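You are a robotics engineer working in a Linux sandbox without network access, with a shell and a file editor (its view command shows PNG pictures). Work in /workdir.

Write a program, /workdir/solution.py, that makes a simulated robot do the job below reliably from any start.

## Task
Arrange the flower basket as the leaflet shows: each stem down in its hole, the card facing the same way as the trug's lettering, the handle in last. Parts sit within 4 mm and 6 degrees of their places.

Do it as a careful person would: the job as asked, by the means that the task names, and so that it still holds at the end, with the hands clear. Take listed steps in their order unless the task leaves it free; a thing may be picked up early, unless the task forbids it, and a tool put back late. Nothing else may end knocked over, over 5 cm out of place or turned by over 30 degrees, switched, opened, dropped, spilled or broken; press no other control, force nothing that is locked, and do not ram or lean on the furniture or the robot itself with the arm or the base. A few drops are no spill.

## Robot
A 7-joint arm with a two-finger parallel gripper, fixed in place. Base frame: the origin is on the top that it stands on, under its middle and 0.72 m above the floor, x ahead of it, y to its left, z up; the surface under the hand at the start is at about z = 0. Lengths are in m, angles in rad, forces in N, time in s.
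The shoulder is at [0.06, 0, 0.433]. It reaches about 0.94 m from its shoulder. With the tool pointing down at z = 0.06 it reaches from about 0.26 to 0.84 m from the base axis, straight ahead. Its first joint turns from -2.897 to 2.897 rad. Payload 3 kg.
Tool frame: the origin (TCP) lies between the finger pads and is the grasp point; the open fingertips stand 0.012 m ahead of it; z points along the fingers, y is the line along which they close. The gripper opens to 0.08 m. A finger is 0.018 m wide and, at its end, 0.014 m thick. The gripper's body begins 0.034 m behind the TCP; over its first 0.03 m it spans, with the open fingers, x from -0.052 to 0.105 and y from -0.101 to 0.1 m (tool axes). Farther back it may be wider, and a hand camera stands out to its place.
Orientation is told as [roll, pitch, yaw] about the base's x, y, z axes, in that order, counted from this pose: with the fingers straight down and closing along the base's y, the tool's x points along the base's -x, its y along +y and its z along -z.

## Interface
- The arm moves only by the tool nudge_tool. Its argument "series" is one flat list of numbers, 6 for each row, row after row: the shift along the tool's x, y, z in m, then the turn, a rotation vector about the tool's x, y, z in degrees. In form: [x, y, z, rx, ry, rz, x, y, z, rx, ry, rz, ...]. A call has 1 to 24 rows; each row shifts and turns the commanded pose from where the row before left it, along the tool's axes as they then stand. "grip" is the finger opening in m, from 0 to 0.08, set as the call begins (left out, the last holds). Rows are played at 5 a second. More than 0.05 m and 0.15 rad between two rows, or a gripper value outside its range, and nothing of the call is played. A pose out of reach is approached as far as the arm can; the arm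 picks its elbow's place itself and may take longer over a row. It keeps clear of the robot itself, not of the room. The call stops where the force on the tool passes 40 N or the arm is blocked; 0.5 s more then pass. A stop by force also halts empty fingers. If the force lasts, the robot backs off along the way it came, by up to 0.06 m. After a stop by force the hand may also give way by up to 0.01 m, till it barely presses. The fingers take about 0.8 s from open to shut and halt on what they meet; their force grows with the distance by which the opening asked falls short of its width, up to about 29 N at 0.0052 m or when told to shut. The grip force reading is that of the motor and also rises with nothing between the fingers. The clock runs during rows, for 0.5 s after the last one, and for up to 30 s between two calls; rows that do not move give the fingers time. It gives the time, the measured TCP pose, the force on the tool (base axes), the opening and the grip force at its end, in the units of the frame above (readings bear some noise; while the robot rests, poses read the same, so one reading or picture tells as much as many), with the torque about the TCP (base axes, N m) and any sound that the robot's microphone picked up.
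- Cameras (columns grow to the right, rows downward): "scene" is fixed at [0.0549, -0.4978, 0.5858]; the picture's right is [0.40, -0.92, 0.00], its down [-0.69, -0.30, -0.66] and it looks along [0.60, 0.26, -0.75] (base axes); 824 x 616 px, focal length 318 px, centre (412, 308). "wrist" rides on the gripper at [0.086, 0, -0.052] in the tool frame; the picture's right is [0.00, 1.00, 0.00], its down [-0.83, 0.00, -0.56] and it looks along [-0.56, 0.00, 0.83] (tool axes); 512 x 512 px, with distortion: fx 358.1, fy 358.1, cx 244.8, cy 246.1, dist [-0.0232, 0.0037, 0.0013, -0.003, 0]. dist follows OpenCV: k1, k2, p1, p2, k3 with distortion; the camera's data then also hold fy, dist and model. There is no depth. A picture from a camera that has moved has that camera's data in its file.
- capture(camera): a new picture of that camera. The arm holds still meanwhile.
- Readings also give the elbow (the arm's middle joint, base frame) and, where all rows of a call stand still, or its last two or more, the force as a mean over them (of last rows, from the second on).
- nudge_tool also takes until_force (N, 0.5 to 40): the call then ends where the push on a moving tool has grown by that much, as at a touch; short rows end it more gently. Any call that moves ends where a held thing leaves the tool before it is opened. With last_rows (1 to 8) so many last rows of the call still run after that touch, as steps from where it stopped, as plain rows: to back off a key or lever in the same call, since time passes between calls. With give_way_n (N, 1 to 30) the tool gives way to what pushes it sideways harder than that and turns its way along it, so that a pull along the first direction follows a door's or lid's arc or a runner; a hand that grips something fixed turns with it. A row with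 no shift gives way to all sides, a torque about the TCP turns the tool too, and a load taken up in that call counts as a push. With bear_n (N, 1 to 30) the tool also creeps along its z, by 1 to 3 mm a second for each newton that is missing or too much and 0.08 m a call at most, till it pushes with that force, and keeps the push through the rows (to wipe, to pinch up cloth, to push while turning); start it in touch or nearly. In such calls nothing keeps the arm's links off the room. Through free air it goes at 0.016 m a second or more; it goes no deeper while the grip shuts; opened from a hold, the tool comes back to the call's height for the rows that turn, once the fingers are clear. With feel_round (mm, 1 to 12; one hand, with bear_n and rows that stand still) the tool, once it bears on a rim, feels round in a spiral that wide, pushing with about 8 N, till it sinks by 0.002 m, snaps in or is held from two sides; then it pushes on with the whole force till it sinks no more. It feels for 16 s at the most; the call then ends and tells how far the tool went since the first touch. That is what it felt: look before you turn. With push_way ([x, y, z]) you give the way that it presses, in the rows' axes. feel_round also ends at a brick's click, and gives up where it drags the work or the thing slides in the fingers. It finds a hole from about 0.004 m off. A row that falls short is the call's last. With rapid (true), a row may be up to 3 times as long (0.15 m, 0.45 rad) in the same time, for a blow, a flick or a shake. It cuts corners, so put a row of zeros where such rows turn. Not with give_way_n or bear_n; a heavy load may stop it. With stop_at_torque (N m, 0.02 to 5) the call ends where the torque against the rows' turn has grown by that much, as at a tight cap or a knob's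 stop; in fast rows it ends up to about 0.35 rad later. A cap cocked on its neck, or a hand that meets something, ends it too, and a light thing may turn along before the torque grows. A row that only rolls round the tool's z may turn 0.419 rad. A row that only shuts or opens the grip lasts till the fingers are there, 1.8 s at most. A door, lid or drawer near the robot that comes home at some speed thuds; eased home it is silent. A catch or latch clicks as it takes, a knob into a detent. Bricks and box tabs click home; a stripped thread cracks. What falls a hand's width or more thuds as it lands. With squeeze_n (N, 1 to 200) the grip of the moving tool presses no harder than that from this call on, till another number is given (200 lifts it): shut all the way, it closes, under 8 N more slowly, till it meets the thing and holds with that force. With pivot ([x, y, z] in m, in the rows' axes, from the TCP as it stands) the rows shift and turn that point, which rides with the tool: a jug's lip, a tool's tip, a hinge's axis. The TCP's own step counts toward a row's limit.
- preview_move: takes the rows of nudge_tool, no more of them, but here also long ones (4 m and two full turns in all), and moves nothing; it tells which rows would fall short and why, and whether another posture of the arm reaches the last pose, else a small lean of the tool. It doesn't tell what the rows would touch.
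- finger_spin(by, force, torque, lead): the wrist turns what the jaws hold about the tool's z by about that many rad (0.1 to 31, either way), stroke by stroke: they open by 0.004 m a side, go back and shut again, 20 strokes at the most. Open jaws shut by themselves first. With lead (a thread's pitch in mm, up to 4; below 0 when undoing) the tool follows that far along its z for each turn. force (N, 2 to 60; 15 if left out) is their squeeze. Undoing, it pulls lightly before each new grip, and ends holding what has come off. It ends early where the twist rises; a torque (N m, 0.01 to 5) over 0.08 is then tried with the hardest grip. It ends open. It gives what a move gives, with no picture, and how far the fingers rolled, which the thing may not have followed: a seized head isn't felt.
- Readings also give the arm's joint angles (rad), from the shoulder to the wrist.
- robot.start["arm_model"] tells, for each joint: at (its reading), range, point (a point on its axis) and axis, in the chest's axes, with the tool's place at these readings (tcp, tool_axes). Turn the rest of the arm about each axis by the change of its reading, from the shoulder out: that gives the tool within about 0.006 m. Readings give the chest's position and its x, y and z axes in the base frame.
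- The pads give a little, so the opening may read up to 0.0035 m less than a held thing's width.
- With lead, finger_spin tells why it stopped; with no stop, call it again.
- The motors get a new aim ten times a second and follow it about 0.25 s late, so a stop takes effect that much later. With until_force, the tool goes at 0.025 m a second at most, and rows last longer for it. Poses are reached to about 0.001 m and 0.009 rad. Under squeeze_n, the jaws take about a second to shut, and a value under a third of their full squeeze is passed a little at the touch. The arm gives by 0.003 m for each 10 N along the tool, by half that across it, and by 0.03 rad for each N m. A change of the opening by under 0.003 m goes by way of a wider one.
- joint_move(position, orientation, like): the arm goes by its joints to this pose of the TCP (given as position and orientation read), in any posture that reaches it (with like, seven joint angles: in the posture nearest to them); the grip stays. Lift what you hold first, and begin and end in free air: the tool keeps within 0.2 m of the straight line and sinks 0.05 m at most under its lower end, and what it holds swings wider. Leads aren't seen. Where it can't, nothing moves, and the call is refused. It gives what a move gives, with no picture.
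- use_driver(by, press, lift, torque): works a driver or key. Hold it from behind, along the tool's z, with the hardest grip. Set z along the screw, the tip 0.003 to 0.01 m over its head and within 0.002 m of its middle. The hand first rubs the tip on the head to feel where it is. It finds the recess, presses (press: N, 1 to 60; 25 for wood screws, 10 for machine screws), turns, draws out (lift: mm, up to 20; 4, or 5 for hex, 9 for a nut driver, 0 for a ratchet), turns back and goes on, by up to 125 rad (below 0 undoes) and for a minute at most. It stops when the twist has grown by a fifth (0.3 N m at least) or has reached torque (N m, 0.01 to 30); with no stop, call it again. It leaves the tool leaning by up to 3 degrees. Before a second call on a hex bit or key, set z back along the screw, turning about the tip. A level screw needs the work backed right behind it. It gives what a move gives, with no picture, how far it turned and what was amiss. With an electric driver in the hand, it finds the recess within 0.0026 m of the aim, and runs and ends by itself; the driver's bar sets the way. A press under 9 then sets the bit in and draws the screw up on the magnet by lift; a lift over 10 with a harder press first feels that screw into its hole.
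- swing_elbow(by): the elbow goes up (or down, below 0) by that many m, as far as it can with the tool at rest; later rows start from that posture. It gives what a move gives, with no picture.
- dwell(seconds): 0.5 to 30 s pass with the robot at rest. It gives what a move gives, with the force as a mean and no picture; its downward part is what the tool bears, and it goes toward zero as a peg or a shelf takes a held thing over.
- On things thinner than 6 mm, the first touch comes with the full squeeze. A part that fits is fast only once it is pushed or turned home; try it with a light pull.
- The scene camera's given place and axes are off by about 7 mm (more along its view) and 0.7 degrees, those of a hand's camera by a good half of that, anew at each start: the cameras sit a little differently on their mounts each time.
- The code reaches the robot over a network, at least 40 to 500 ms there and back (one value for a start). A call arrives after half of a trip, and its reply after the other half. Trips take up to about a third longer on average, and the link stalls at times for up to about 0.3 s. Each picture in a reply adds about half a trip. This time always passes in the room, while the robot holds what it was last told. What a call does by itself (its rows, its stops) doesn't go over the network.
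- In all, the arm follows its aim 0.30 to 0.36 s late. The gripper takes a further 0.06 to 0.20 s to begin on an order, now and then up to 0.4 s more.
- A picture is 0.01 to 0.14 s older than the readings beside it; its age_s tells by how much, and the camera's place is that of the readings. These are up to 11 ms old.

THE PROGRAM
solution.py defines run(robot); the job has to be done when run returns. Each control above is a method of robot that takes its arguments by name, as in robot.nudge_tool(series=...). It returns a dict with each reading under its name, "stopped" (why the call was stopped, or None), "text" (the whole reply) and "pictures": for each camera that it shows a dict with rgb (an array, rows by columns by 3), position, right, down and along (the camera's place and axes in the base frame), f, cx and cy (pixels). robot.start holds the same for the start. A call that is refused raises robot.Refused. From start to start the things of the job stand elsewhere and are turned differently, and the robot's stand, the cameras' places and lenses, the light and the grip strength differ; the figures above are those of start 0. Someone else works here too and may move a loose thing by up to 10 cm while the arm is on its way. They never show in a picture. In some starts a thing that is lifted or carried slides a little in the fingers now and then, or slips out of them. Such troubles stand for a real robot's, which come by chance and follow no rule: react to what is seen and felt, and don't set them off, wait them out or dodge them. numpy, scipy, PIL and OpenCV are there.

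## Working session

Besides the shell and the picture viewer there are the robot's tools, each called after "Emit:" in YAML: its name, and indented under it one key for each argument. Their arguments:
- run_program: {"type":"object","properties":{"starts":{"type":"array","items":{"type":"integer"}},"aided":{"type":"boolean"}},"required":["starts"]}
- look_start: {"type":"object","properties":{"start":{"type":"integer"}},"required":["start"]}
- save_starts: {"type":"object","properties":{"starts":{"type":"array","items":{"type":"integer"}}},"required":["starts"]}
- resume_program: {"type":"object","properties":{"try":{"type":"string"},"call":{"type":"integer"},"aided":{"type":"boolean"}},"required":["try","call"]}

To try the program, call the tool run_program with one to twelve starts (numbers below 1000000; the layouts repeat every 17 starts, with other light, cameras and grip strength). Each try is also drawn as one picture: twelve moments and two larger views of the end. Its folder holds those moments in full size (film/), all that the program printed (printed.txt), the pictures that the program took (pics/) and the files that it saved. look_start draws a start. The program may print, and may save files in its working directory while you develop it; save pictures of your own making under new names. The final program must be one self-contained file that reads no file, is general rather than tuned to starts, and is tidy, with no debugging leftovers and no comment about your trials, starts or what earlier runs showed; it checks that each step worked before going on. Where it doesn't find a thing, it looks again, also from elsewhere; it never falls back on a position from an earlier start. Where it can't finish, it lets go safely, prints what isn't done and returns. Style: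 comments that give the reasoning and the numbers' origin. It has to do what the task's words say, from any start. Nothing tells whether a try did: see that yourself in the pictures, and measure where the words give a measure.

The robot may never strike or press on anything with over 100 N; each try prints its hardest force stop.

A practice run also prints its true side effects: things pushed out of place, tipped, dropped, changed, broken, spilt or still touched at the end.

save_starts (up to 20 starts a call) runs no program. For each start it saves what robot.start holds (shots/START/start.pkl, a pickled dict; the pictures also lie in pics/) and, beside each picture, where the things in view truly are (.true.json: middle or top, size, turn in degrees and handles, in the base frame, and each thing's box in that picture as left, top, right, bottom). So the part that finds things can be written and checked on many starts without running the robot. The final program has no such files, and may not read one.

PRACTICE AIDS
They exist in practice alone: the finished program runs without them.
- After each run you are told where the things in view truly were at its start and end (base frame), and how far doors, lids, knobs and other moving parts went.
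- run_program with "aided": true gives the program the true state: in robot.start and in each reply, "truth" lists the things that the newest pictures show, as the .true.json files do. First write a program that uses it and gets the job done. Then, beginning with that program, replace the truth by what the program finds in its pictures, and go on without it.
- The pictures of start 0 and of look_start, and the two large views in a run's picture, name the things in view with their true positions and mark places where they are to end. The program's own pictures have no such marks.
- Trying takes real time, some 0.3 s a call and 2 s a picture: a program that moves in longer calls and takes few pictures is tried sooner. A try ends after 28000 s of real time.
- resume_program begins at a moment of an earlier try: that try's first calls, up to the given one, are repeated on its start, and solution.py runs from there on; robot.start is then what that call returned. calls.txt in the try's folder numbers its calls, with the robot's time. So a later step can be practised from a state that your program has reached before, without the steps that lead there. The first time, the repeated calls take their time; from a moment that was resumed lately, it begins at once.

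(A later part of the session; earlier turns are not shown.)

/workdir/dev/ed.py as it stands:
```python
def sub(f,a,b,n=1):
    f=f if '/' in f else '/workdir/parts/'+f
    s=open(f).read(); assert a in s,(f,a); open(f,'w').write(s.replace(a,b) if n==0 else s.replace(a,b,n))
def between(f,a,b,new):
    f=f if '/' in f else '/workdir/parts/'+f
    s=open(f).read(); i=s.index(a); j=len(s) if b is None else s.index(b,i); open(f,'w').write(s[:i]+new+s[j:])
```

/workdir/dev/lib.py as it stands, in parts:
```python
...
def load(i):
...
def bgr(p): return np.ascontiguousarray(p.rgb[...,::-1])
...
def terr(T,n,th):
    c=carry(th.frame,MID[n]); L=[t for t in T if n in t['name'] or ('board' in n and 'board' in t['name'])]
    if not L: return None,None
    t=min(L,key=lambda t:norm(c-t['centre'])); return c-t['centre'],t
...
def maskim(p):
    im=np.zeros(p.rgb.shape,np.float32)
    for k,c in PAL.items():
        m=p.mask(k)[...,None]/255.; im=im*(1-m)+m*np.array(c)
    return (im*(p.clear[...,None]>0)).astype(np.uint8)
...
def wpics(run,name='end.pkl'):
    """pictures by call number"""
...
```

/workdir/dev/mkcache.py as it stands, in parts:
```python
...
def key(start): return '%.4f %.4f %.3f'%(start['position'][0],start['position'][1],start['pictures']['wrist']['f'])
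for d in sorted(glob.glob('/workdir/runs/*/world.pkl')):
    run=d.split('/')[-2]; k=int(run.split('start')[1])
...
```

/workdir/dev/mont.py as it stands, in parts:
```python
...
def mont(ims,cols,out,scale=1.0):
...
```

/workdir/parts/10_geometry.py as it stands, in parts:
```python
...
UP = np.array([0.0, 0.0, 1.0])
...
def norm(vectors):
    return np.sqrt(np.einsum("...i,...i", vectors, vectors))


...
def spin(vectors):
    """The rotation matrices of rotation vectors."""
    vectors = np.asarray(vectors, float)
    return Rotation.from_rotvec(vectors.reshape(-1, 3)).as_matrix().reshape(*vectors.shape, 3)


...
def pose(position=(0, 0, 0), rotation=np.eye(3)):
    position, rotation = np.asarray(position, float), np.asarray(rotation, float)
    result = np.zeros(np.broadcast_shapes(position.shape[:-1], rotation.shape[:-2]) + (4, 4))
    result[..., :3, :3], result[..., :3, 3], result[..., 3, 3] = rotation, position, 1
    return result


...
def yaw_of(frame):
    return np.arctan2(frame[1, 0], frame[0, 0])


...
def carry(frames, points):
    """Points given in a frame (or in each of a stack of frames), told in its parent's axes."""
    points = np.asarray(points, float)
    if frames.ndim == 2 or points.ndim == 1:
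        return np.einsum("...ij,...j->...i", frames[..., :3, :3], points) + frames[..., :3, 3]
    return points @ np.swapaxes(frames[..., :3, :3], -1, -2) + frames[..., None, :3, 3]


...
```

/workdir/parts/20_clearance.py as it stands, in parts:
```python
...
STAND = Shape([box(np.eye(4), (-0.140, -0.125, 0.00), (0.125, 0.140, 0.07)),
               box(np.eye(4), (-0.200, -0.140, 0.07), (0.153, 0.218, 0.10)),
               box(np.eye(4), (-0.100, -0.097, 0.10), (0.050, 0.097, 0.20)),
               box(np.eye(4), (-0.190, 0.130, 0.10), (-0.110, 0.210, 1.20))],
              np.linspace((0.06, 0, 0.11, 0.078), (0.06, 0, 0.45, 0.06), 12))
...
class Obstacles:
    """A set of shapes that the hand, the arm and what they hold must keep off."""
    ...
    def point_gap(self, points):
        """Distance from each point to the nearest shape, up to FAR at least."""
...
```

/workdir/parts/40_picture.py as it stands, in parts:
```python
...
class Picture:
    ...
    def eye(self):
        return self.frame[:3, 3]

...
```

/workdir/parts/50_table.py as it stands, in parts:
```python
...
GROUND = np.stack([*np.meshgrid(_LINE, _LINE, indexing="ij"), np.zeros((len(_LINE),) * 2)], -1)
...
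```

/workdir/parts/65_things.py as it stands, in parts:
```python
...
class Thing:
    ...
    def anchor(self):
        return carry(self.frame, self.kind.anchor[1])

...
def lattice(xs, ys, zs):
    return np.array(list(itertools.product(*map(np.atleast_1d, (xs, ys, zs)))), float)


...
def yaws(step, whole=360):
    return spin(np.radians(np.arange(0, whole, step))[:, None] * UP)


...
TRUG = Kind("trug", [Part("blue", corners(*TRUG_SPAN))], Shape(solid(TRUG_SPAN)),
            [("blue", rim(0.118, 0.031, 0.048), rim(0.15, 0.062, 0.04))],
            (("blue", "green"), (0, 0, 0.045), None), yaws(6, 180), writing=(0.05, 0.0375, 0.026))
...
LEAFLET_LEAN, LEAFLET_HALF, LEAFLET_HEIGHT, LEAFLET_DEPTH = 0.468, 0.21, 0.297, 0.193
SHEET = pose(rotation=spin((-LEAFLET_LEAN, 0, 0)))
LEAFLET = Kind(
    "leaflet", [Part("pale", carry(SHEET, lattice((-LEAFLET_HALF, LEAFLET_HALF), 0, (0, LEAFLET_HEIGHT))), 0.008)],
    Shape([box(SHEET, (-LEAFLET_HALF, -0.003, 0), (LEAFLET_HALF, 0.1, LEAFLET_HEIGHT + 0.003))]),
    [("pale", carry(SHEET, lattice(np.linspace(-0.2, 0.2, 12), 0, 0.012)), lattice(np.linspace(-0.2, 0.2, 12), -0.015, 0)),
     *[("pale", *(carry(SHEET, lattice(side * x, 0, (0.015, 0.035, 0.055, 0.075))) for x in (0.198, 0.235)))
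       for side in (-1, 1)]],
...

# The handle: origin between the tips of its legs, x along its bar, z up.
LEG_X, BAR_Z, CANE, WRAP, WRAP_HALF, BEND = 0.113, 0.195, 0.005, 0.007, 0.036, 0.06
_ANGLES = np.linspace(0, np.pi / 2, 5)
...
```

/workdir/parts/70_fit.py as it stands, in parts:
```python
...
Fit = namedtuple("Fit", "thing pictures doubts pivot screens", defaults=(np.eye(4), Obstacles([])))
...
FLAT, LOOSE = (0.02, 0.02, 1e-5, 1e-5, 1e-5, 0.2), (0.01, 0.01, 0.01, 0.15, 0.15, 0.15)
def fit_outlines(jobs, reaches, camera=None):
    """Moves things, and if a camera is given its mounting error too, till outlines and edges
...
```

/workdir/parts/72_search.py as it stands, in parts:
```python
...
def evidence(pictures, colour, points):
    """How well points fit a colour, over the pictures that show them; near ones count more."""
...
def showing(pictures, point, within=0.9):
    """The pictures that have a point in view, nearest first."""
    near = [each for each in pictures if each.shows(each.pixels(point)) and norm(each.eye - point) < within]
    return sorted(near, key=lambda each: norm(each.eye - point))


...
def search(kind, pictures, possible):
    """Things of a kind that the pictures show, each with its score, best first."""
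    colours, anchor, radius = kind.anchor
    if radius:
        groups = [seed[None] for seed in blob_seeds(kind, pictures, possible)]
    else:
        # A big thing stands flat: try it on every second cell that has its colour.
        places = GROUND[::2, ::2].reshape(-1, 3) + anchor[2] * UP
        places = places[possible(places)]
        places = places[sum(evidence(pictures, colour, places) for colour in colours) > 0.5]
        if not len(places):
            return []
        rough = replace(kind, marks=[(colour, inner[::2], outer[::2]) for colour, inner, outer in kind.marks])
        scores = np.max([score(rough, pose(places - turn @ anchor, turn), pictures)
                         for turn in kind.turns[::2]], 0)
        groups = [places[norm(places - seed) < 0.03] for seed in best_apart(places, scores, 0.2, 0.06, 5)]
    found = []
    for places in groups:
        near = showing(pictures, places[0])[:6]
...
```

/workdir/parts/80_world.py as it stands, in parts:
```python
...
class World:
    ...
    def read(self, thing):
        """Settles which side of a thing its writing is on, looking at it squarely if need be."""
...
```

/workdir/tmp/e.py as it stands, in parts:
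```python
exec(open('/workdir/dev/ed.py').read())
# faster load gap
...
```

```bash
cd /workdir; for k in 19 20 22; do echo == $k; head -c 3500 runs/014_start$k/log.txt | cut -c1-170; ls runs/014_start$k/pics | grep png | wc -l; done
```

```text
== 19
[3|3|4] sweep [ 0.31  -0.08   0.015] 286 170
[5|7|4] sweep [0.31  0.46  0.015] 170 45
[7|11|5] sweep [0.4   0.85  0.015] 45 1
[8|11|6] big <flower board [0.303 0.446 0.017] z[0. 0. 1.] err[ 1.3 -3.8 -0. ] dtilt0 dyaw-179.7> 0.83
[8|11|6] big <flower board [ 0.319 -0.158  0.017] z[ 0. -0.  1.] FALSE? dtilt0 dyaw177.7> 0.77
[9|11|6] sweep [ 0.4   -0.44   0.015] 148 148
[13|20|7] sweep [0.04  0.28  0.015] 117 87
[17|27|8] sweep [0.01  0.82  0.015] 87 59
[17|27|9] sweep [ 0.19  -0.47   0.015] 59 59
[22|38|10] sweep [0.58  0.28  0.015] 45 29
[27|46|11] sweep [ 0.01  -0.26   0.015] 29 16
[28|48|11] sweep [ 0.58  -0.32   0.015] 16 16
[28|48|12] big <flower board [0.303 0.446 0.017] z[0. 0. 1.] err[ 1.4 -3.8 -0. ] dtilt0 dyaw-179.7> 0.874
[28|48|12] big <flower board [ 0.319 -0.158  0.017] z[ 0. -0.  1.] FALSE? dtilt0 dyaw177.7> 0.77
[29|48|13] sweep [ 0.49  -0.5    0.015] 345 345
[29|48|13] sweep [ 0.16  -0.53   0.015] 277 277
[29|48|13] sweep [ 0.67  -0.32   0.015] 214 214
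[29|48|13] sweep [-0.05  -0.44   0.015] 160 160
[29|48|13] sweep [ 0.76  -0.05   0.015] 123 123
[31|56|14]   POSTURE off [-0.28  0.    0.29 -0.   -0.01  0.01  0.  ]
[33|58|14] sweep [0.76  0.55  0.015] 93 53
[34|60|14] sweep [ 0.34  -0.59   0.015] 53 53
[34|60|14] sweep [ 0.67  -0.5    0.015] 29 29
[34|60|15] sweep [-0.17  -0.32   0.015] 19 19
[34|60|15] big <flower board [0.303 0.446 0.017] z[0. 0. 1.] err[ 1.4 -3.8 -0. ] dtilt0 dyaw-179.7> 0.874
[34|60|16] big <flower board [ 0.319 -0.158  0.017] z[ 0. -0.  1.] FALSE? dtilt0 dyaw177.7> 0.77
[34|60|16] Traceback (most recent call last):
  File "solution.py", line 2751, in run
    world.survey(); _dump(world,'world.pkl')
    ~~~~~~~~~~~~^^
  File "solution.py", line 1636, in survey
    self._find_room()
    ~~~~~~~~~~~~~~~^^
  File "solution.py", line 1655, in _find_room
    raise Trouble("the trug, the boards and the leaflet were not all found")
<run_path>.Trouble: the trug, the boards and the leaflet were not all found

[34|60|16] FINAL <flower board [0.303 0.446 0.017] z[0. 0. 1.] err[ 1.4 -3.8 -0. ] dtilt0 dyaw0.3>
[34|60|16] FINAL <handle board [ 0.319 -0.158  0.018] z[ 0. -0.  1.] err[ 1.3 -5.7 -0. ] dtilt0 dyaw-0.3>
[34|60|16] cpu 15.6
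14
== 20
[4|5|4] sweep [0.31  0.64  0.015] 249 127
[7|10|5] sweep [0.31  0.01  0.015] 127 21
[10|14|6] sweep [0.19  0.34  0.015] 21 0
[11|14|6] big <trug [0.22  0.384 0.025] z[0. 0. 1.] err[-5.4  1.2 -0. ] dtilt0 dyaw0.3> 0.87
[11|14|7] big <flower board [0.309 0.664 0.017] z[0. 0. 1.] err[-3.   5.6 -0. ] dtilt0 dyaw-180.0> 0.829
[11|14|7] big <flower board [0.301 0.012 0.017] z[0. 0. 1.] FALSE? dtilt0 dyaw-160.0> 0.793
[11|14|7] big <leaflet [0.485 0.473 0.133] z[ 0. -0.  1.]> 0.527
[15|22|10] sweep [ 0.4   -0.35   0.015] 108 40
[15|22|13] sweep [0.07  0.88  0.015] 40 40
[15|22|16] sweep [0.61  0.73  0.015] 15 15
[15|22|16] big <trug [0.22  0.384 0.025] z[0. 0. 1.] err[-5.4  1.2 -0. ] dtilt0 dyaw0.3> 0.87
[15|22|16] big <flower board [0.309 0.664 0.017] z[0. 0. 1.] err[-3.   5.6 -0. ] dtilt0 dyaw-180.0> 0.829
[15|22|16] big <flower board [0.301 0.012 0.017] z[0. 0. 1.] FALSE? dtilt0 dyaw-160.0> 0.793
[15|22|17] big <leaflet [0.485 0.473 0.133] z[ 0. -0.  1.]> 0.527
[16|22|20] sweep [-0.05   0.82   0.015] 395 395
[16|22|31] sweep [-0.2    0.31   0.015] 332 332
[16|22|34] sweep [0.7   0.31  0.015] 286 286
[16|22|34] sweep [ 0.76  -0.02   0.015] 241 241
[16|22|40] sweep [-0.17   0.58   0.015] 205 205
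[16|22|44] sweep [-0.05  -0.26   0.015] 167 167
[16|22|46] sweep [0.73  0.58  0.015] 136 136
[16|22|52] sweep [-0.17   0.1    0.015] 107 107
[16|22|55] sweep [0.07  0.94  0.015] 87 87
[16|22|56] sweep [ 0.73  -0.32   0.015] 71 71
[16|22|56] sweep [ 0.52  -0.53   0.015] 55 55
[16|22|59] sweep [0.64  0.73  0.015] 40 40
[16|22|59] sweep [0.73  0.13  0.015] 32 32
[16|22|59] big <trug [0.22  0.384 0.025] z[0. 0. 1.] err[-5.4  1.2 -0. ] dtilt0 dyaw0.3> 0.87
[16|22|60] big <flower board [0.309 0.664 0.017] z[0. 0. 1.] err[-3.   5.6 -0. ] dtilt0 dyaw-180.0> 0.829
[16|22|60] big <flower board [0.301 0.012 0.017] z[0. 0. 1.] FALSE? dtilt0 dyaw-160.0> 0.793
[16|22|60] big <leaflet [0.485 0.473 0.133] z[ 0. -0.  1.]> 0.527
[16|22|60] Traceback (most recent call last):
  File "solution.py", line 2751, in run
    world.survey(); _dump(world,'world.pkl')
    ~~~~~~~~~~~~^^
  File "solution.py", line 1636, in survey
    self._find_room()
    ~~~~~~~~~~~~~~~^^
  File "solution.py", line 1655, in _find_room
    raise Trouble("the trug, the boards and the leaflet were not all found")
<run_path>.Trouble: the trug, the boards and the leaflet were not all found

[16|22|60] FINAL <trug [0.22  0.384 0.025] z[0. 0. 1.] err[-5.4  1.2 -0. ] dtilt0 dyaw0.3>
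[16|22|60] FINAL <flower board [0.309 0.664 0.017] z[0. 0. 1.] err[-3.   5.6 -0. ] dtilt0 dyaw0.0>
[16|22|60] FINAL <handle board [0.301 0.012 0.018] z[0. 0. 1.] err[-6.5  1.1 -0. ] dtilt0 dyaw0.0>
[16|22|60] cpu 60.2
10
== 22
[4|5|4] sweep [0.34  0.07  0.015] 234 126
[7|11|5] sweep [0.31  0.61  0.015] 126 22
[9|14|5] sweep [0.07  0.37  0.015] 22 0
[10|14|6] big <trug [0.12  0.368 0.025] z[0. 0. 1.] err[0.3 1.9 0. ] dtilt0 dyaw-0.2> 0.843
[10|14|6] big <flower board [0.294 0.618 0.017] z[-0. -0.  1.] err[-2.3  1.6  0. ] dtilt0 dyaw-179.6> 0.882
[10|14|6] big <flower board [0.329 0.064 0.017] z[-0.  0.  1.] FALSE? dtilt0 dyaw-152.9> 0.829
[10|14|6] big <leaflet [0.634 0.67  0.133] z[-0. -0.  1.] FALSE? dtilt0 dyaw-64.2> 0.452
[10|14|6] big <leaflet [0.596 0.542 0.133] z[0. 0. 1.] FALSE? dtilt0 dyaw-28.6> 0.378
[13|20|7] sweep [ 0.16  -0.26   0.015] 48 33
[15|24|8] sweep [0.67  0.07  0.015] 33 24
[17|27|8] sweep [0.58  0.43  0.015] 24 12
[22|37|9] sweep [0.19  0.97  0.015] 12 5
[22|37|10] big <trug [0.12  0.368 0.025] z[0. 0. 1.] err[0.3 1.9 0. ] dtilt0 dyaw-0.2> 0.843
[22|37|10] big <flower board [0.294 0.618 0.017] z[-0. -0.  1.] err[-2.3  1.6  0. ] dtilt0 dyaw-179.6> 0.882
[22|37|10] big <flower board [0.329 0.064 0.017] z[-0.  0.  1.] FALSE? dtilt0 dyaw-152.9> 0.829
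[22|37|11] big <leaflet [0.68  0.566 0.133] z[ 0. -0.  1.] FALSE? dtilt0 dyaw-107.7> 0.441
[22|37|11] big <leaflet [0.668 0.689 0.133] z[-0.  0.  1.] FALSE? dtilt0 dyaw-64.5> 0.415
[22|37|11] big <leaflet [0.664 0.472 0.133] z[ 0. -0.  1.] FALSE? dtilt0 dyaw119.4> 0.375
[24|41|11] sweep [ 0.67  -0.26   0.015] 220 220
[24|41|11] sweep [ 0.34  -0.44   0.015] 169 169
[24|41|12] sweep [ 0.79  -0.05   0.015] 128 128
[26|44|12] sweep [-0.17   0.67   0.015] 92 52
[27|46|12] sweep [ 0.52  -0.38   0.015] 52 52
[27|46|12] sweep [ 0.13  -0.41   0.015] 33 33
[29|58|21] sweep [-0.23   0.07   0.015] 14 4
[29|58|22] big <trug [0.12  0.368 0.025] z[0. 0. 1.] err[0.3 1.9 0. ] dtilt0 dyaw-0.2> 0.843
[29|58|22] big <flower board [0.294 0.618 0.017] z[-0. -0.  1.] err[-2.3  1.6  0. ] dtilt0 dyaw-179.6> 0.882
[29|58|22] big <flower board [0.329 0.064 0.017] z[-0.  0.  1.] FALSE? dtilt0 dyaw-152.9> 0.829
[29|58|23] big <leaflet [0.68  0.566 0.133] z[ 0. -0.  1.] FALSE? dtilt0 dyaw-107.7> 0.441
[29|58|23] big <leaflet [0.668 0.689 0.133] z[-0.  0.  1.] FALSE? dtilt0 dyaw-64.5> 0.415
[29|58|23] big <leaflet [0.664 0.472 0.133] z[ 0. -0.  1.] FALSE? dtilt0 dyaw119.4> 0.375
[29|58|23] Traceback (most recent call last):
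  File "solution.py", line 2751, in run
    world.survey(); _dump(world,'world.pkl')
    ~~~~~~~~~~~~^^
  File "solution.py", line 1636, in survey
    self._find_room()
    ~~~~~~~~~~~~~~~^^
  File "solution.py", line 1655, in _find_room
    raise Trouble("the trug, the boards and the leaflet were not all found")
<run_path>.Trouble: the trug, the boards and the leaflet were not all found

[29|58|23] FINAL <trug [0.12  0.368 0.025] z[0. 0. 1.] err[0.3 1.9 0. ] dtilt0 dyaw-0.2>
[29|58|23] FINAL <flower board [0.294 0.618 0.017] z[-0. -0.  1.] err[-2.3  1.6  0. ] dtilt0 dyaw0.4>
[29|58|23] FINAL <handle board [0.329 0.064 0.018] z[-0.  0.  1.] err[-2.2  3.3  0. ] dtilt0 dyaw0.1>
[29|58|23] cpu 23.2
15
```

```bash
cd /workdir; cat dev/mont.py; cat > dev/t_s1.py <<'E'
from lib import *
for k in (19,20,22):
    fs=sorted(glob.glob(f'/workdir/runs/014_start{k}/pics/*.png'),key=lambda f:int(os.path.basename(f).split('_')[0]))
    print(k,[os.path.basename(f) for f in fs])
E
cd dev; python3 t_s1.py
```

```text
import cv2,numpy as np,sys
def mont(ims,cols,out,scale=1.0):
    ims=[cv2.imread(i) if isinstance(i,str) else i for i in ims]
    if scale!=1: ims=[cv2.resize(i,None,fx=scale,fy=scale,interpolation=cv2.INTER_AREA if scale<1 else cv2.INTER_CUBIC) for i in ims]
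    h=max(i.shape[0] for i in ims); w=max(i.shape[1] for i in ims)
    rows=(len(ims)+cols-1)//cols
    M=np.zeros((rows*h,cols*w,3),np.uint8)
    for k,i in enumerate(ims):
        if i.ndim==2: i=cv2.cvtColor(i,cv2.COLOR_GRAY2BGR)
        M[k//cols*h:k//cols*h+i.shape[0],k%cols*w:k%cols*w+i.shape[1]]=i
    cv2.imwrite(out,M)
if __name__=='__main__':
    mont(sys.argv[4:],int(sys.argv[2]),sys.argv[1],float(sys.argv[3]))
19 ['000_scene.png', '000_wrist.png', '001_scene.png', '003_wrist.png', '006_wrist.png', '008_wrist.png', '009_scene.png', '010_scene.png', '015_wrist.png', '020_wrist.png', '027_wrist.png', '033_wrist.png', '035_scene.png', '040_wrist.png']
20 ['000_scene.png', '000_wrist.png', '001_scene.png', '004_wrist.png', '008_wrist.png', '012_wrist.png', '013_scene.png', '014_scene.png', '018_wrist.png', '019_scene.png']
22 ['000_scene.png', '000_wrist.png', '001_scene.png', '004_wrist.png', '009_wrist.png', '011_wrist.png', '012_scene.png', '013_scene.png', '015_wrist.png', '018_wrist.png', '020_wrist.png', '027_wrist.png', '028_scene.png', '031_wrist.png', '036_wrist.png']
```

```bash
cd /workdir; cat > dev/t_s1.py <<'E'
from lib import *
k=int(sys.argv[1])
P,W=wpics(f'014_start{k}')
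ims=[]
for c,p in list(P.items())[:int(sys.argv[2])]:
    ims+= [bgr(p),maskim(p)]
sc=cv2.imread(f'/workdir/runs/014_start{k}/pics/001_scene.png')
mont([cv2.resize(sc,(512,383))]+[np.zeros((5,5,3),np.uint8)]+ims,4,'/workdir/tmp/m.png',0.75)
E
cd dev; python3 t_s1.py 19 5
```

```text
(no output)
```

View /workdir/tmp/m.png

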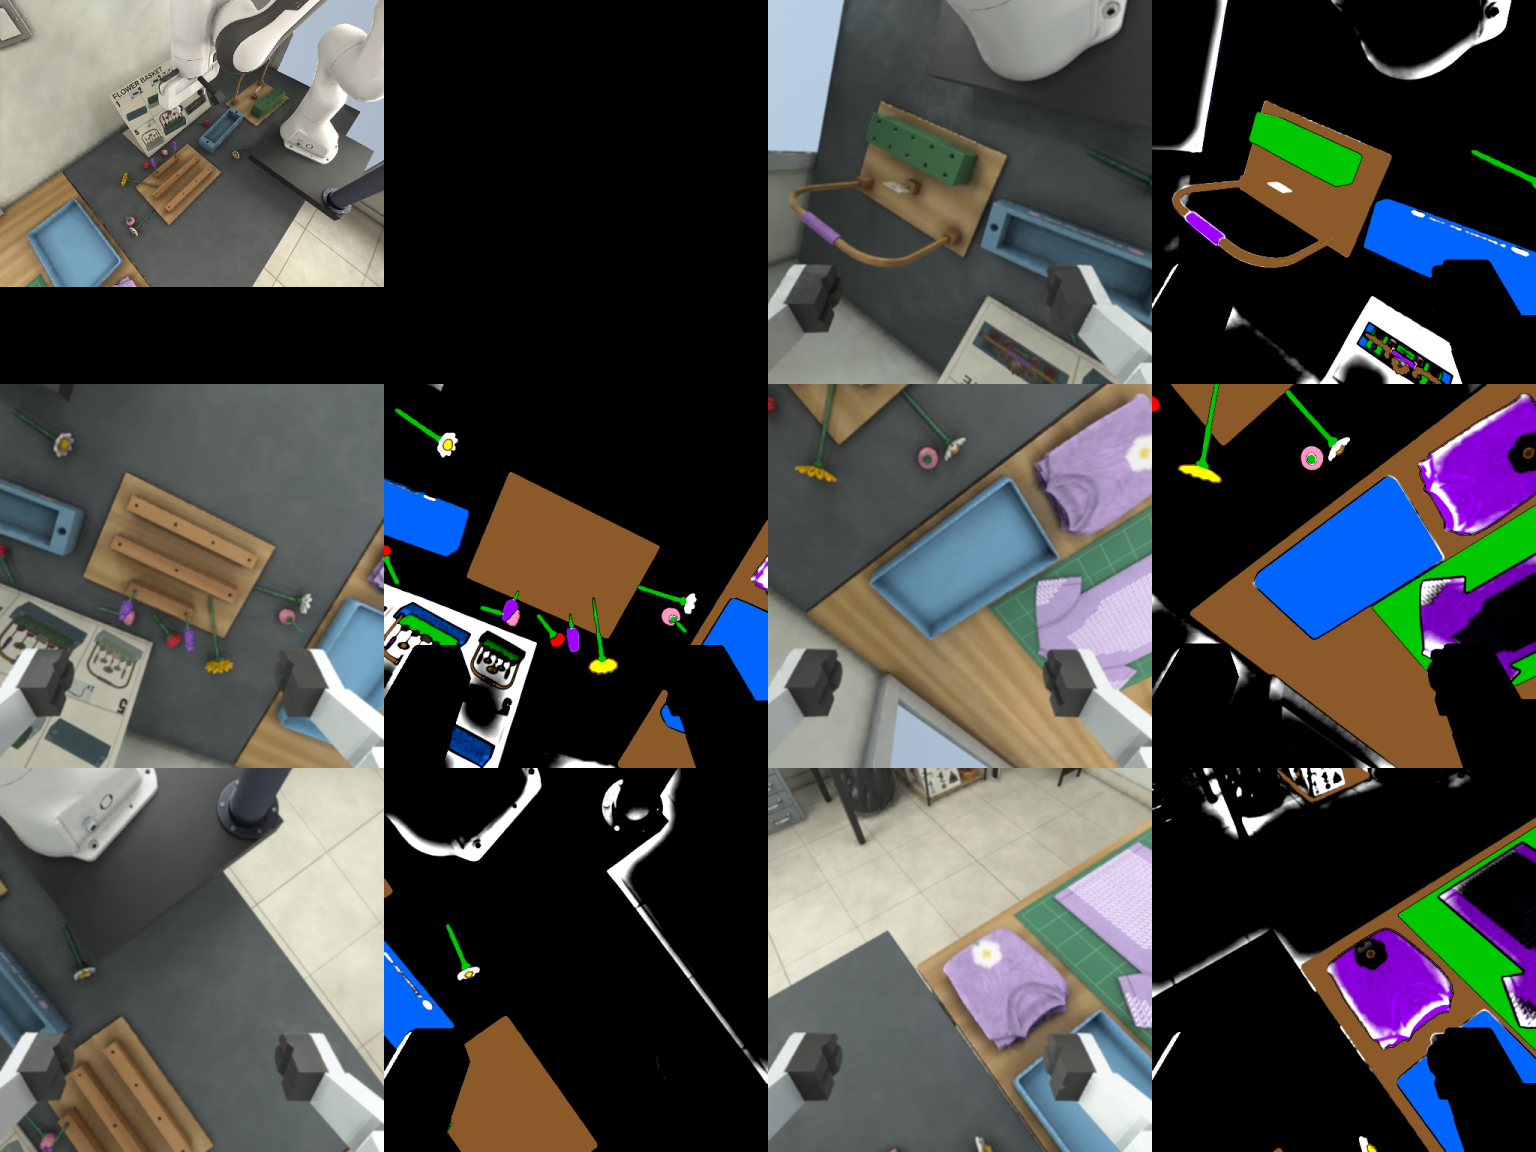

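```bash
cd /workdir/dev; python3 t_s1.py 20 5; cp ../tmp/m.png ../tmp/m20.png; python3 t_s1.py 22 7;  cp ../tmp/m.png ../tmp/m22.png
```

```text
(no output)
```

View /workdir/tmp/m20.png

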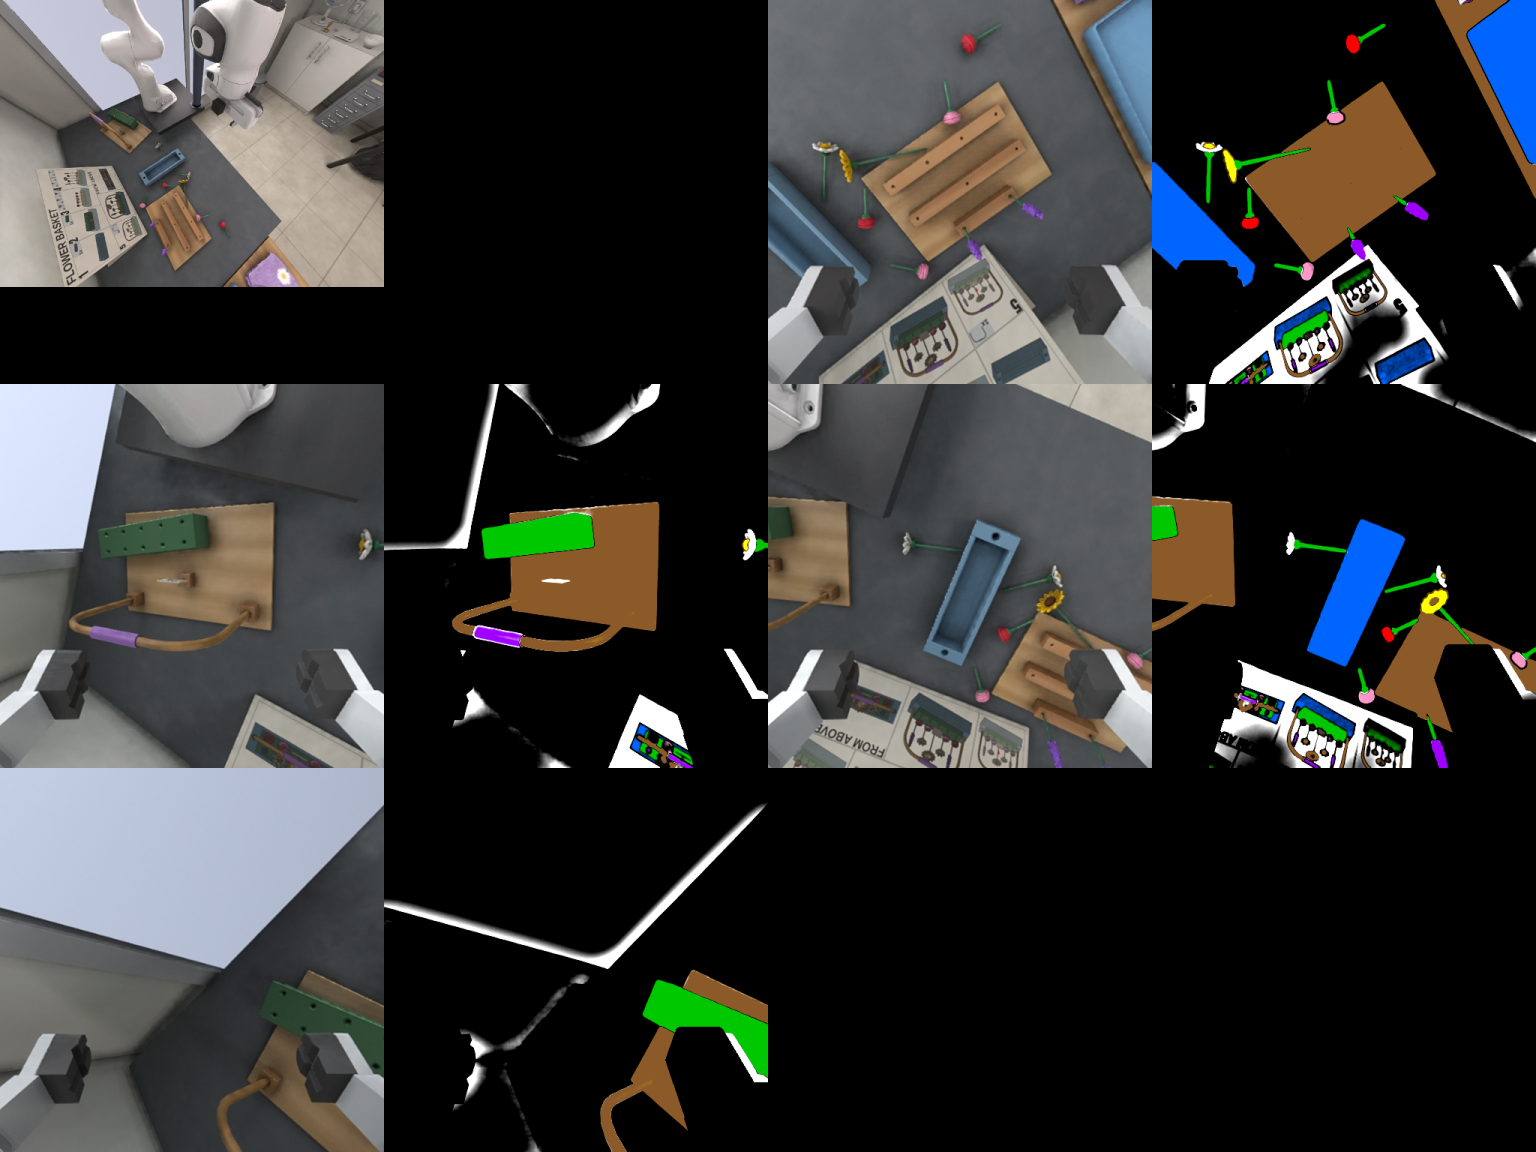

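View /workdir/tmp/m22.png

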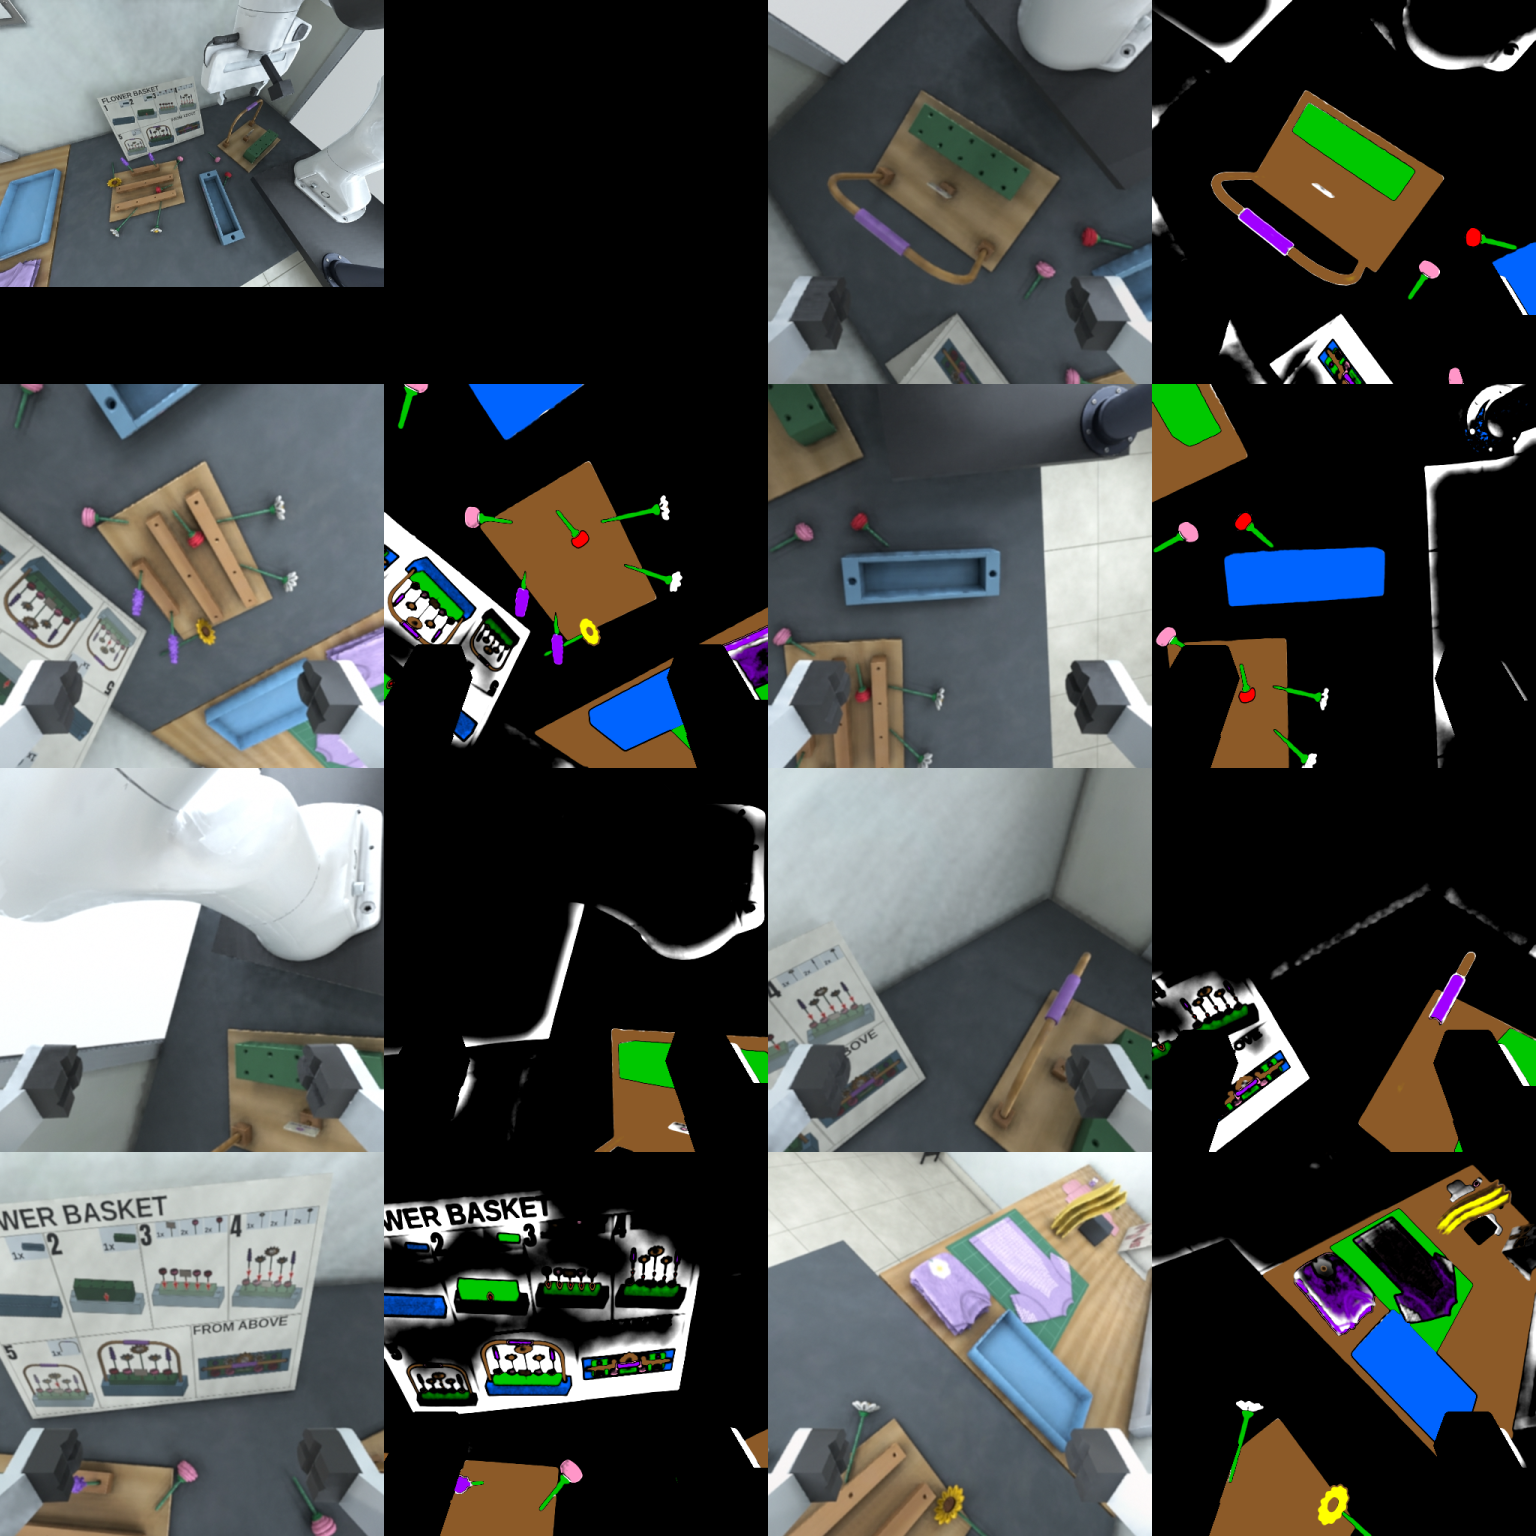

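```bash
cd /workdir; ls -d runs/*/world.pkl | sed 's/runs\///;s/\/world.pkl//' | tr '\n' ' '; echo; ls -d runs/*/end.pkl | sed 's/runs\///;s/\/end.pkl//' | tr '\n' ' '; cat > dev/t_big.py <<'E'
from lib import *
import re
runs=sorted(set(os.path.basename(os.path.dirname(f)) for f in glob.glob('/workdir/runs/01*/world.pkl'))|{'014_start19','014_start20','014_start22'})
if len(sys.argv)>2: runs=runs[int(sys.argv[1])::int(sys.argv[2])]
LT={}
for i in range(17):
    for f in glob.glob(f'/workdir/shots/{i}/pics/*.true.json')+glob.glob(f'/workdir/shots/{i+17}/pics/*.true.json'):
        J=json.load(open(f)); J=J if isinstance(J,list) else J.get('things',J)
        for t in J:
            if 'leaflet' in t['name']: LT[i]=t
off=Obstacles([STAND])
for r in runs:
    name='world.pkl' if os.path.exists(f'/workdir/runs/{r}/world.pkl') else 'end.pkl'
    P,W=wpics(r,name); log=open(f'/workdir/runs/{r}/log.txt').read()
    first=int(re.search(r'\[(\d+)\|[^\]]*\] big',log).group(1))
    pics=[p for c,p in P.items() if c<=first]; pics[0].camera.error=np.eye(4)
    t0=time.process_time(); out=[]
    T=[t for t in W['truth'] if 'leaflet' in t['name']] or [LT[int(r.split('start')[1])%17]]
    for fit,th in search(LEAFLET,pics,lambda at:(norm(at)<1.1)&(off.point_gap(at)>0)):
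        if fit>0.3:
            m,=fit_outlines([Fit(th,showing(pics,th.anchor)[:5],FLAT,pose(th.kind.anchor[1]))],(0.015,0.008,0.004))
            e,t=terr(T,'leaflet',th); out.append('%.2f/%.2f e%.0f y%.1f'%(fit,m.found,1000*norm(e),(np.degrees(yaw_of(th.frame))-t['yaw']+180)%360-180))
    print(r,len(pics),'%.1fs'%(time.process_time()-t0),out,'trug',[round(float(f),2) for f,_ in search(TRUG,pics,lambda at:(norm(at)<1.1)&(off.point_gap(at)>0))][:3],flush=True)
E
cd dev; export OMP_NUM_THREADS=1; python3 t_big.py 0 2 > ../tmp/a.txt 2>&1 & python3 t_big.py 1 2 > ../tmp/b.txt 2>&1; wait; sort ../tmp/a.txt ../tmp/b.txt
```

```text
010_start11 010_start13 010_start16 011_start0 011_start1 011_start10 011_start12 011_start2 011_start3 011_start4 011_start5 011_start6 011_start7 011_start8 011_start9 014_start17 014_start21 014_start23 014_start24 014_start25 014_start26 014_start27 014_start28 014_start35 
012_start0 012_start4 013_start0 013_start1 013_start10 013_start11 013_start2 013_start3 013_start4 013_start5 013_start6 013_start7 013_start8 013_start9 014_start17 014_start19 014_start20 014_start22 014_start23 014_start24 014_start25 014_start26 014_start27 014_start28 014_start35                                                             ~~^^^^^^^^^^^^^^^^^^^^^^^^^^^^^
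    T=[t for t in W['truth'] if 'leaflet' in t['name']] or [LT[int(r.split('start')[1])%17]]
  File "/workdir/dev/t_big.py", line 18, in <module>
010_start11 3 0.6s ['0.83/0.91 e4 y-0.2', '0.51/0.35 e177 y80.6', '0.36/0.21 e93 y161.0', '0.35/0.80 e232 y-73.6'] trug [0.86, 0.47]
010_start13 3 0.6s ['0.86/0.70 e1 y-0.1', '0.42/0.18 e93 y24.6', '0.33/0.35 e270 y-155.7'] trug [0.91, 0.21]
010_start16 3 0.4s ['0.44/0.15 e202 y136.1'] trug [0.93, 0.41]
011_start0 3 0.5s ['0.81/1.00 e6 y0.1', '0.36/0.79 e594 y-0.1', '0.30/0.12 e131 y-64.6'] trug [0.92, 0.5]
011_start1 4 0.5s ['0.81/0.92 e2 y-0.0', '0.39/0.25 e69 y169.0', '0.31/0.52 e845 y-89.6'] trug [0.83, 0.62, 0.39]
011_start10 3 0.3s ['0.61/0.99 e6 y0.1'] trug [0.78]
011_start12 4 0.7s ['0.78/0.90 e0 y0.1', '0.54/0.13 e44 y145.1', '0.53/0.61 e752 y91.0'] trug [0.85, 0.51, 0.44]
011_start2 4 0.5s [] trug [0.58, 0.54]
011_start3 4 0.7s ['0.84/0.85 e3 y-0.2', '0.48/0.33 e45 y171.1'] trug [0.88, 0.57]
011_start4 2 0.4s ['0.51/0.12 e122 y151.5', '0.45/0.71 e911 y-89.9'] trug [0.63, 0.5]
011_start5 4 0.5s ['0.83/0.64 e10 y-0.3', '0.46/0.11 e159 y-145.9', '0.36/0.15 e404 y-82.5', '0.35/0.14 e49 y-117.7'] trug [0.84, 0.57]
011_start6 2 0.4s ['0.43/0.58 e206 y-70.1', '0.36/0.13 e192 y143.5'] trug [0.88, 0.48]
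011_start7 4 0.7s ['0.87/0.94 e4 y0.4', '0.35/0.60 e875 y-89.5'] trug [0.88, 0.62]
011_start8 4 0.7s ['0.88/0.90 e3 y0.2', '0.48/0.21 e45 y165.5'] trug [0.84, 0.62, 0.47]
011_start9 4 0.7s ['0.87/0.88 e6 y0.8', '0.44/0.06 e237 y-141.5'] trug [0.93, 0.6]
014_start17 7 0.9s ['0.76/1.00 e2 y-0.3', '0.34/0.37 e950 y-0.1'] trug [0.85, 0.62]
014_start19 3 0.5s ['0.33/0.23 e274 y-115.6'] trug [0.59, 0.54, 0.46]
014_start21 3 0.5s ['0.44/0.72 e917 y-89.2', '0.41/0.42 e123 y161.6'] trug [0.8, 0.6]
014_start23 4 0.8s ['0.67/0.78 e5 y0.4', '0.50/0.81 e934 y-88.7', '0.41/0.14 e181 y62.4', '0.40/0.11 e160 y-35.4'] trug [0.95, 0.49]
014_start25 4 0.8s ['0.86/0.86 e9 y2.3', '0.48/0.21 e119 y-152.4', '0.38/0.11 e86 y-44.7'] trug [0.93, 0.63, 0.46]
014_start27 3 0.4s ['0.83/0.98 e3 y-0.4', '0.39/0.09 e55 y129.7'] trug [0.89, 0.64]
014_start35 3 0.5s ['0.81/0.91 e3 y-0.3', '0.37/0.15 e102 y-28.0'] trug [0.84, 0.55, 0.4]
KeyError: 3
Traceback (most recent call last):
```

```bash
cd /workdir; cat dev/ed.py; python3 - <<'E'
exec(open('/workdir/dev/ed.py').read())
between('parts/65_things.py','    [("pale", carry(SHEET, lattice(np.linspace(-0.2, 0.2, 12), 0, 0.012))','\n# The handle: origin','''    [("pale", carry(SHEET, lattice(_ALONG, 0, (0.008, 0.02, 0.035))), lattice(_ALONG, (-0.012, -0.025, -0.04), 0)),
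     *[("pale", *(carry(SHEET, lattice(side * np.array(xs), 0, (0.015, 0.04, 0.065)))
                  for xs in ((0.2, 0.19, 0.17), (0.222, 0.235, 0.25)))) for side in (-1, 1)]],
    (("pale",), (0, 0.006, 0.012), None), yaws(3))
''')
sub('parts/65_things.py','SHEET = pose(rotation=spin((-LEAFLET_LEAN, 0, 0)))\n','SHEET, _ALONG = pose(rotation=spin((-LEAFLET_LEAN, 0, 0))), np.linspace(-0.195, 0.195, 9)\n')
sub('parts/72_search.py','''        # A big thing stands flat: try it on every second cell that has its colour.
        places = GROUND[::2, ::2].reshape(-1, 3) + anchor[2] * UP
        places = places[possible(places)]
        places = places[sum(evidence(pictures, colour, places) for colour in colours) > 0.5]
''','''        # A big thing stands flat: try it on every second cell that has its colour on it or next to it.
        places = GROUND + anchor[2] * UP
        coloured = ndimage.binary_dilation(sum(evidence(pictures, colour, places) for colour in colours) > 0.5)
        places = places[::2, ::2][coloured[::2, ::2]]
        places = places[possible(places)]
''')
E
sed -n '/^LEAFLET = /,/^# The handle/p' parts/65_things.py
sed -i "s/ or \[LT\[int(r.split('start')\[1\])%17\]\]/ or [LT.get(int(r.split('start')[1])%17,dict(name='leaflet',centre=[0,0,0],yaw=0))]/" dev/t_big.py
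cd dev; export OMP_NUM_THREADS=1; python3 t_big.py 0 2 > ../tmp/a.txt 2>&1 & python3 t_big.py 1 2 > ../tmp/b.txt 2>&1; wait; sort ../tmp/a.txt ../tmp/b.txt
```

```text
def sub(f,a,b,n=1):
    f=f if '/' in f else '/workdir/parts/'+f
    s=open(f).read(); assert a in s,(f,a); open(f,'w').write(s.replace(a,b) if n==0 else s.replace(a,b,n))
def between(f,a,b,new):
    f=f if '/' in f else '/workdir/parts/'+f
    s=open(f).read(); i=s.index(a); j=len(s) if b is None else s.index(b,i); open(f,'w').write(s[:i]+new+s[j:])
LEAFLET = Kind(
    "leaflet", [Part("pale", carry(SHEET, lattice((-LEAFLET_HALF, LEAFLET_HALF), 0, (0, LEAFLET_HEIGHT))), 0.008)],
    Shape([box(SHEET, (-LEAFLET_HALF, -0.003, 0), (LEAFLET_HALF, 0.1, LEAFLET_HEIGHT + 0.003))]),
    [("pale", carry(SHEET, lattice(_ALONG, 0, (0.008, 0.02, 0.035))), lattice(_ALONG, (-0.012, -0.025, -0.04), 0)),
     *[("pale", *(carry(SHEET, lattice(side * np.array(xs), 0, (0.015, 0.04, 0.065)))
                  for xs in ((0.2, 0.19, 0.17), (0.222, 0.235, 0.25)))) for side in (-1, 1)]],
    (("pale",), (0, 0.006, 0.012), None), yaws(3))

# The handle: origin between the tips of its legs, x along its bar, z up.
010_start11 3 1.3s ['0.62/0.91 e4 y-0.2', '0.59/0.35 e177 y80.6', '0.40/0.83 e228 y-73.7', '0.39/0.11 e74 y-96.7'] trug [0.86, 0.47]
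010_start13 3 0.9s ['0.73/0.20 e170 y-173.2', '0.37/0.23 e155 y175.3', '0.31/0.33 e853 y-95.0'] trug [0.91, 0.41]
010_start16 3 1.1s ['0.51/0.16 e65 y-29.8'] trug [0.93, 0.41]
011_start0 3 0.9s ['0.65/0.14 e163 y-173.4', '0.32/0.18 e60 y-113.1'] trug [0.92, 0.5]
011_start1 4 1.5s ['0.67/0.25 e183 y180.0', '0.42/0.21 e830 y25.9', '0.34/0.15 e124 y-58.9', '0.33/0.04 e230 y-139.9'] trug [0.83, 0.62, 0.39]
011_start10 3 0.9s ['0.58/0.19 e169 y-176.4', '0.39/0.07 e268 y146.8'] trug [0.78]
011_start12 4 1.2s ['0.66/0.90 e0 y0.1', '0.56/0.60 e750 y91.0', '0.37/0.08 e45 y-143.3'] trug [0.85, 0.51, 0.44]
011_start2 4 1.3s [] trug [0.58, 0.54]
011_start3 4 1.2s ['0.61/0.11 e173 y-174.6'] trug [0.88, 0.57, 0.55]
011_start4 2 0.6s ['0.44/0.16 e76 y-23.2', '0.42/0.61 e751 y90.1', '0.36/0.14 e318 y87.7'] trug [0.63, 0.5]
011_start5 4 1.7s ['0.47/0.13 e169 y-170.9', '0.37/0.10 e184 y-141.9', '0.36/0.12 e172 y-128.7'] trug [0.84, 0.57]
011_start6 2 0.7s ['0.50/0.59 e206 y-70.1', '0.39/0.18 e72 y-32.6', '0.38/0.23 e805 y-106.3', '0.31/0.27 e721 y-171.2'] trug [0.88, 0.48]
011_start7 4 1.0s ['0.72/0.14 e167 y-176.6', '0.41/0.10 e36 y122.0'] trug [0.88, 0.62]
011_start8 4 1.2s ['0.75/0.56 e191 y-179.9', '0.45/0.22 e113 y-99.2', '0.35/0.06 e92 y-47.4'] trug [0.84, 0.62, 0.47]
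011_start9 4 1.1s ['0.71/0.14 e167 y-174.6', '0.42/0.24 e212 y-150.6', '0.32/0.10 e173 y46.4'] trug [0.93, 0.6]
014_start17 7 1.9s ['0.63/0.50 e191 y-179.4', '0.44/0.43 e937 y180.0'] trug [0.85, 0.62]
014_start19 3 0.7s [] trug [0.59, 0.54, 0.46]
014_start20 3 0.9s ['0.50/0.51 e708 y-87.2', '0.39/0.07 e464 y-160.5', '0.32/0.15 e642 y-157.7'] trug [0.87, 0.57]
014_start21 3 0.7s ['0.56/0.16 e178 y-179.2', '0.41/0.61 e757 y90.8', '0.32/0.18 e153 y-163.5'] trug [0.8, 0.6]
014_start22 3 0.8s ['0.50/0.61 e234 y-64.4', '0.34/0.21 e68 y-26.1'] trug [0.84, 0.46]
014_start23 4 1.7s ['0.56/0.12 e174 y-173.4', '0.41/0.57 e767 y91.3', '0.38/0.27 e404 y-10.2', '0.33/0.27 e141 y106.7'] trug [0.95, 0.49, 0.25]
014_start24 3 1.4s ['0.60/0.37 e753 y89.6', '0.49/0.13 e92 y174.5', '0.43/0.52 e156 y-80.7'] trug [0.62, 0.61]
014_start25 4 1.0s ['0.71/0.20 e179 y-174.4', '0.36/0.22 e313 y0.3', '0.35/0.30 e58 y114.7'] trug [0.93, 0.63, 0.46]
014_start26 3 0.8s ['0.64/0.28 e433 y53.1', '0.35/0.10 e234 y153.5', '0.30/0.94 e5 y0.9'] trug [0.84, 0.54]
014_start27 3 0.6s ['0.71/0.37 e185 y-176.1', '0.43/0.11 e64 y127.7'] trug [0.89, 0.64]
014_start28 4 1.2s ['0.51/0.21 e87 y172.2'] trug [0.79, 0.51, 0.45]
014_start35 3 0.8s ['0.69/0.15 e184 y-176.8', '0.52/0.00 e149 y-43.7'] trug [0.84, 0.55, 0.4]
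```

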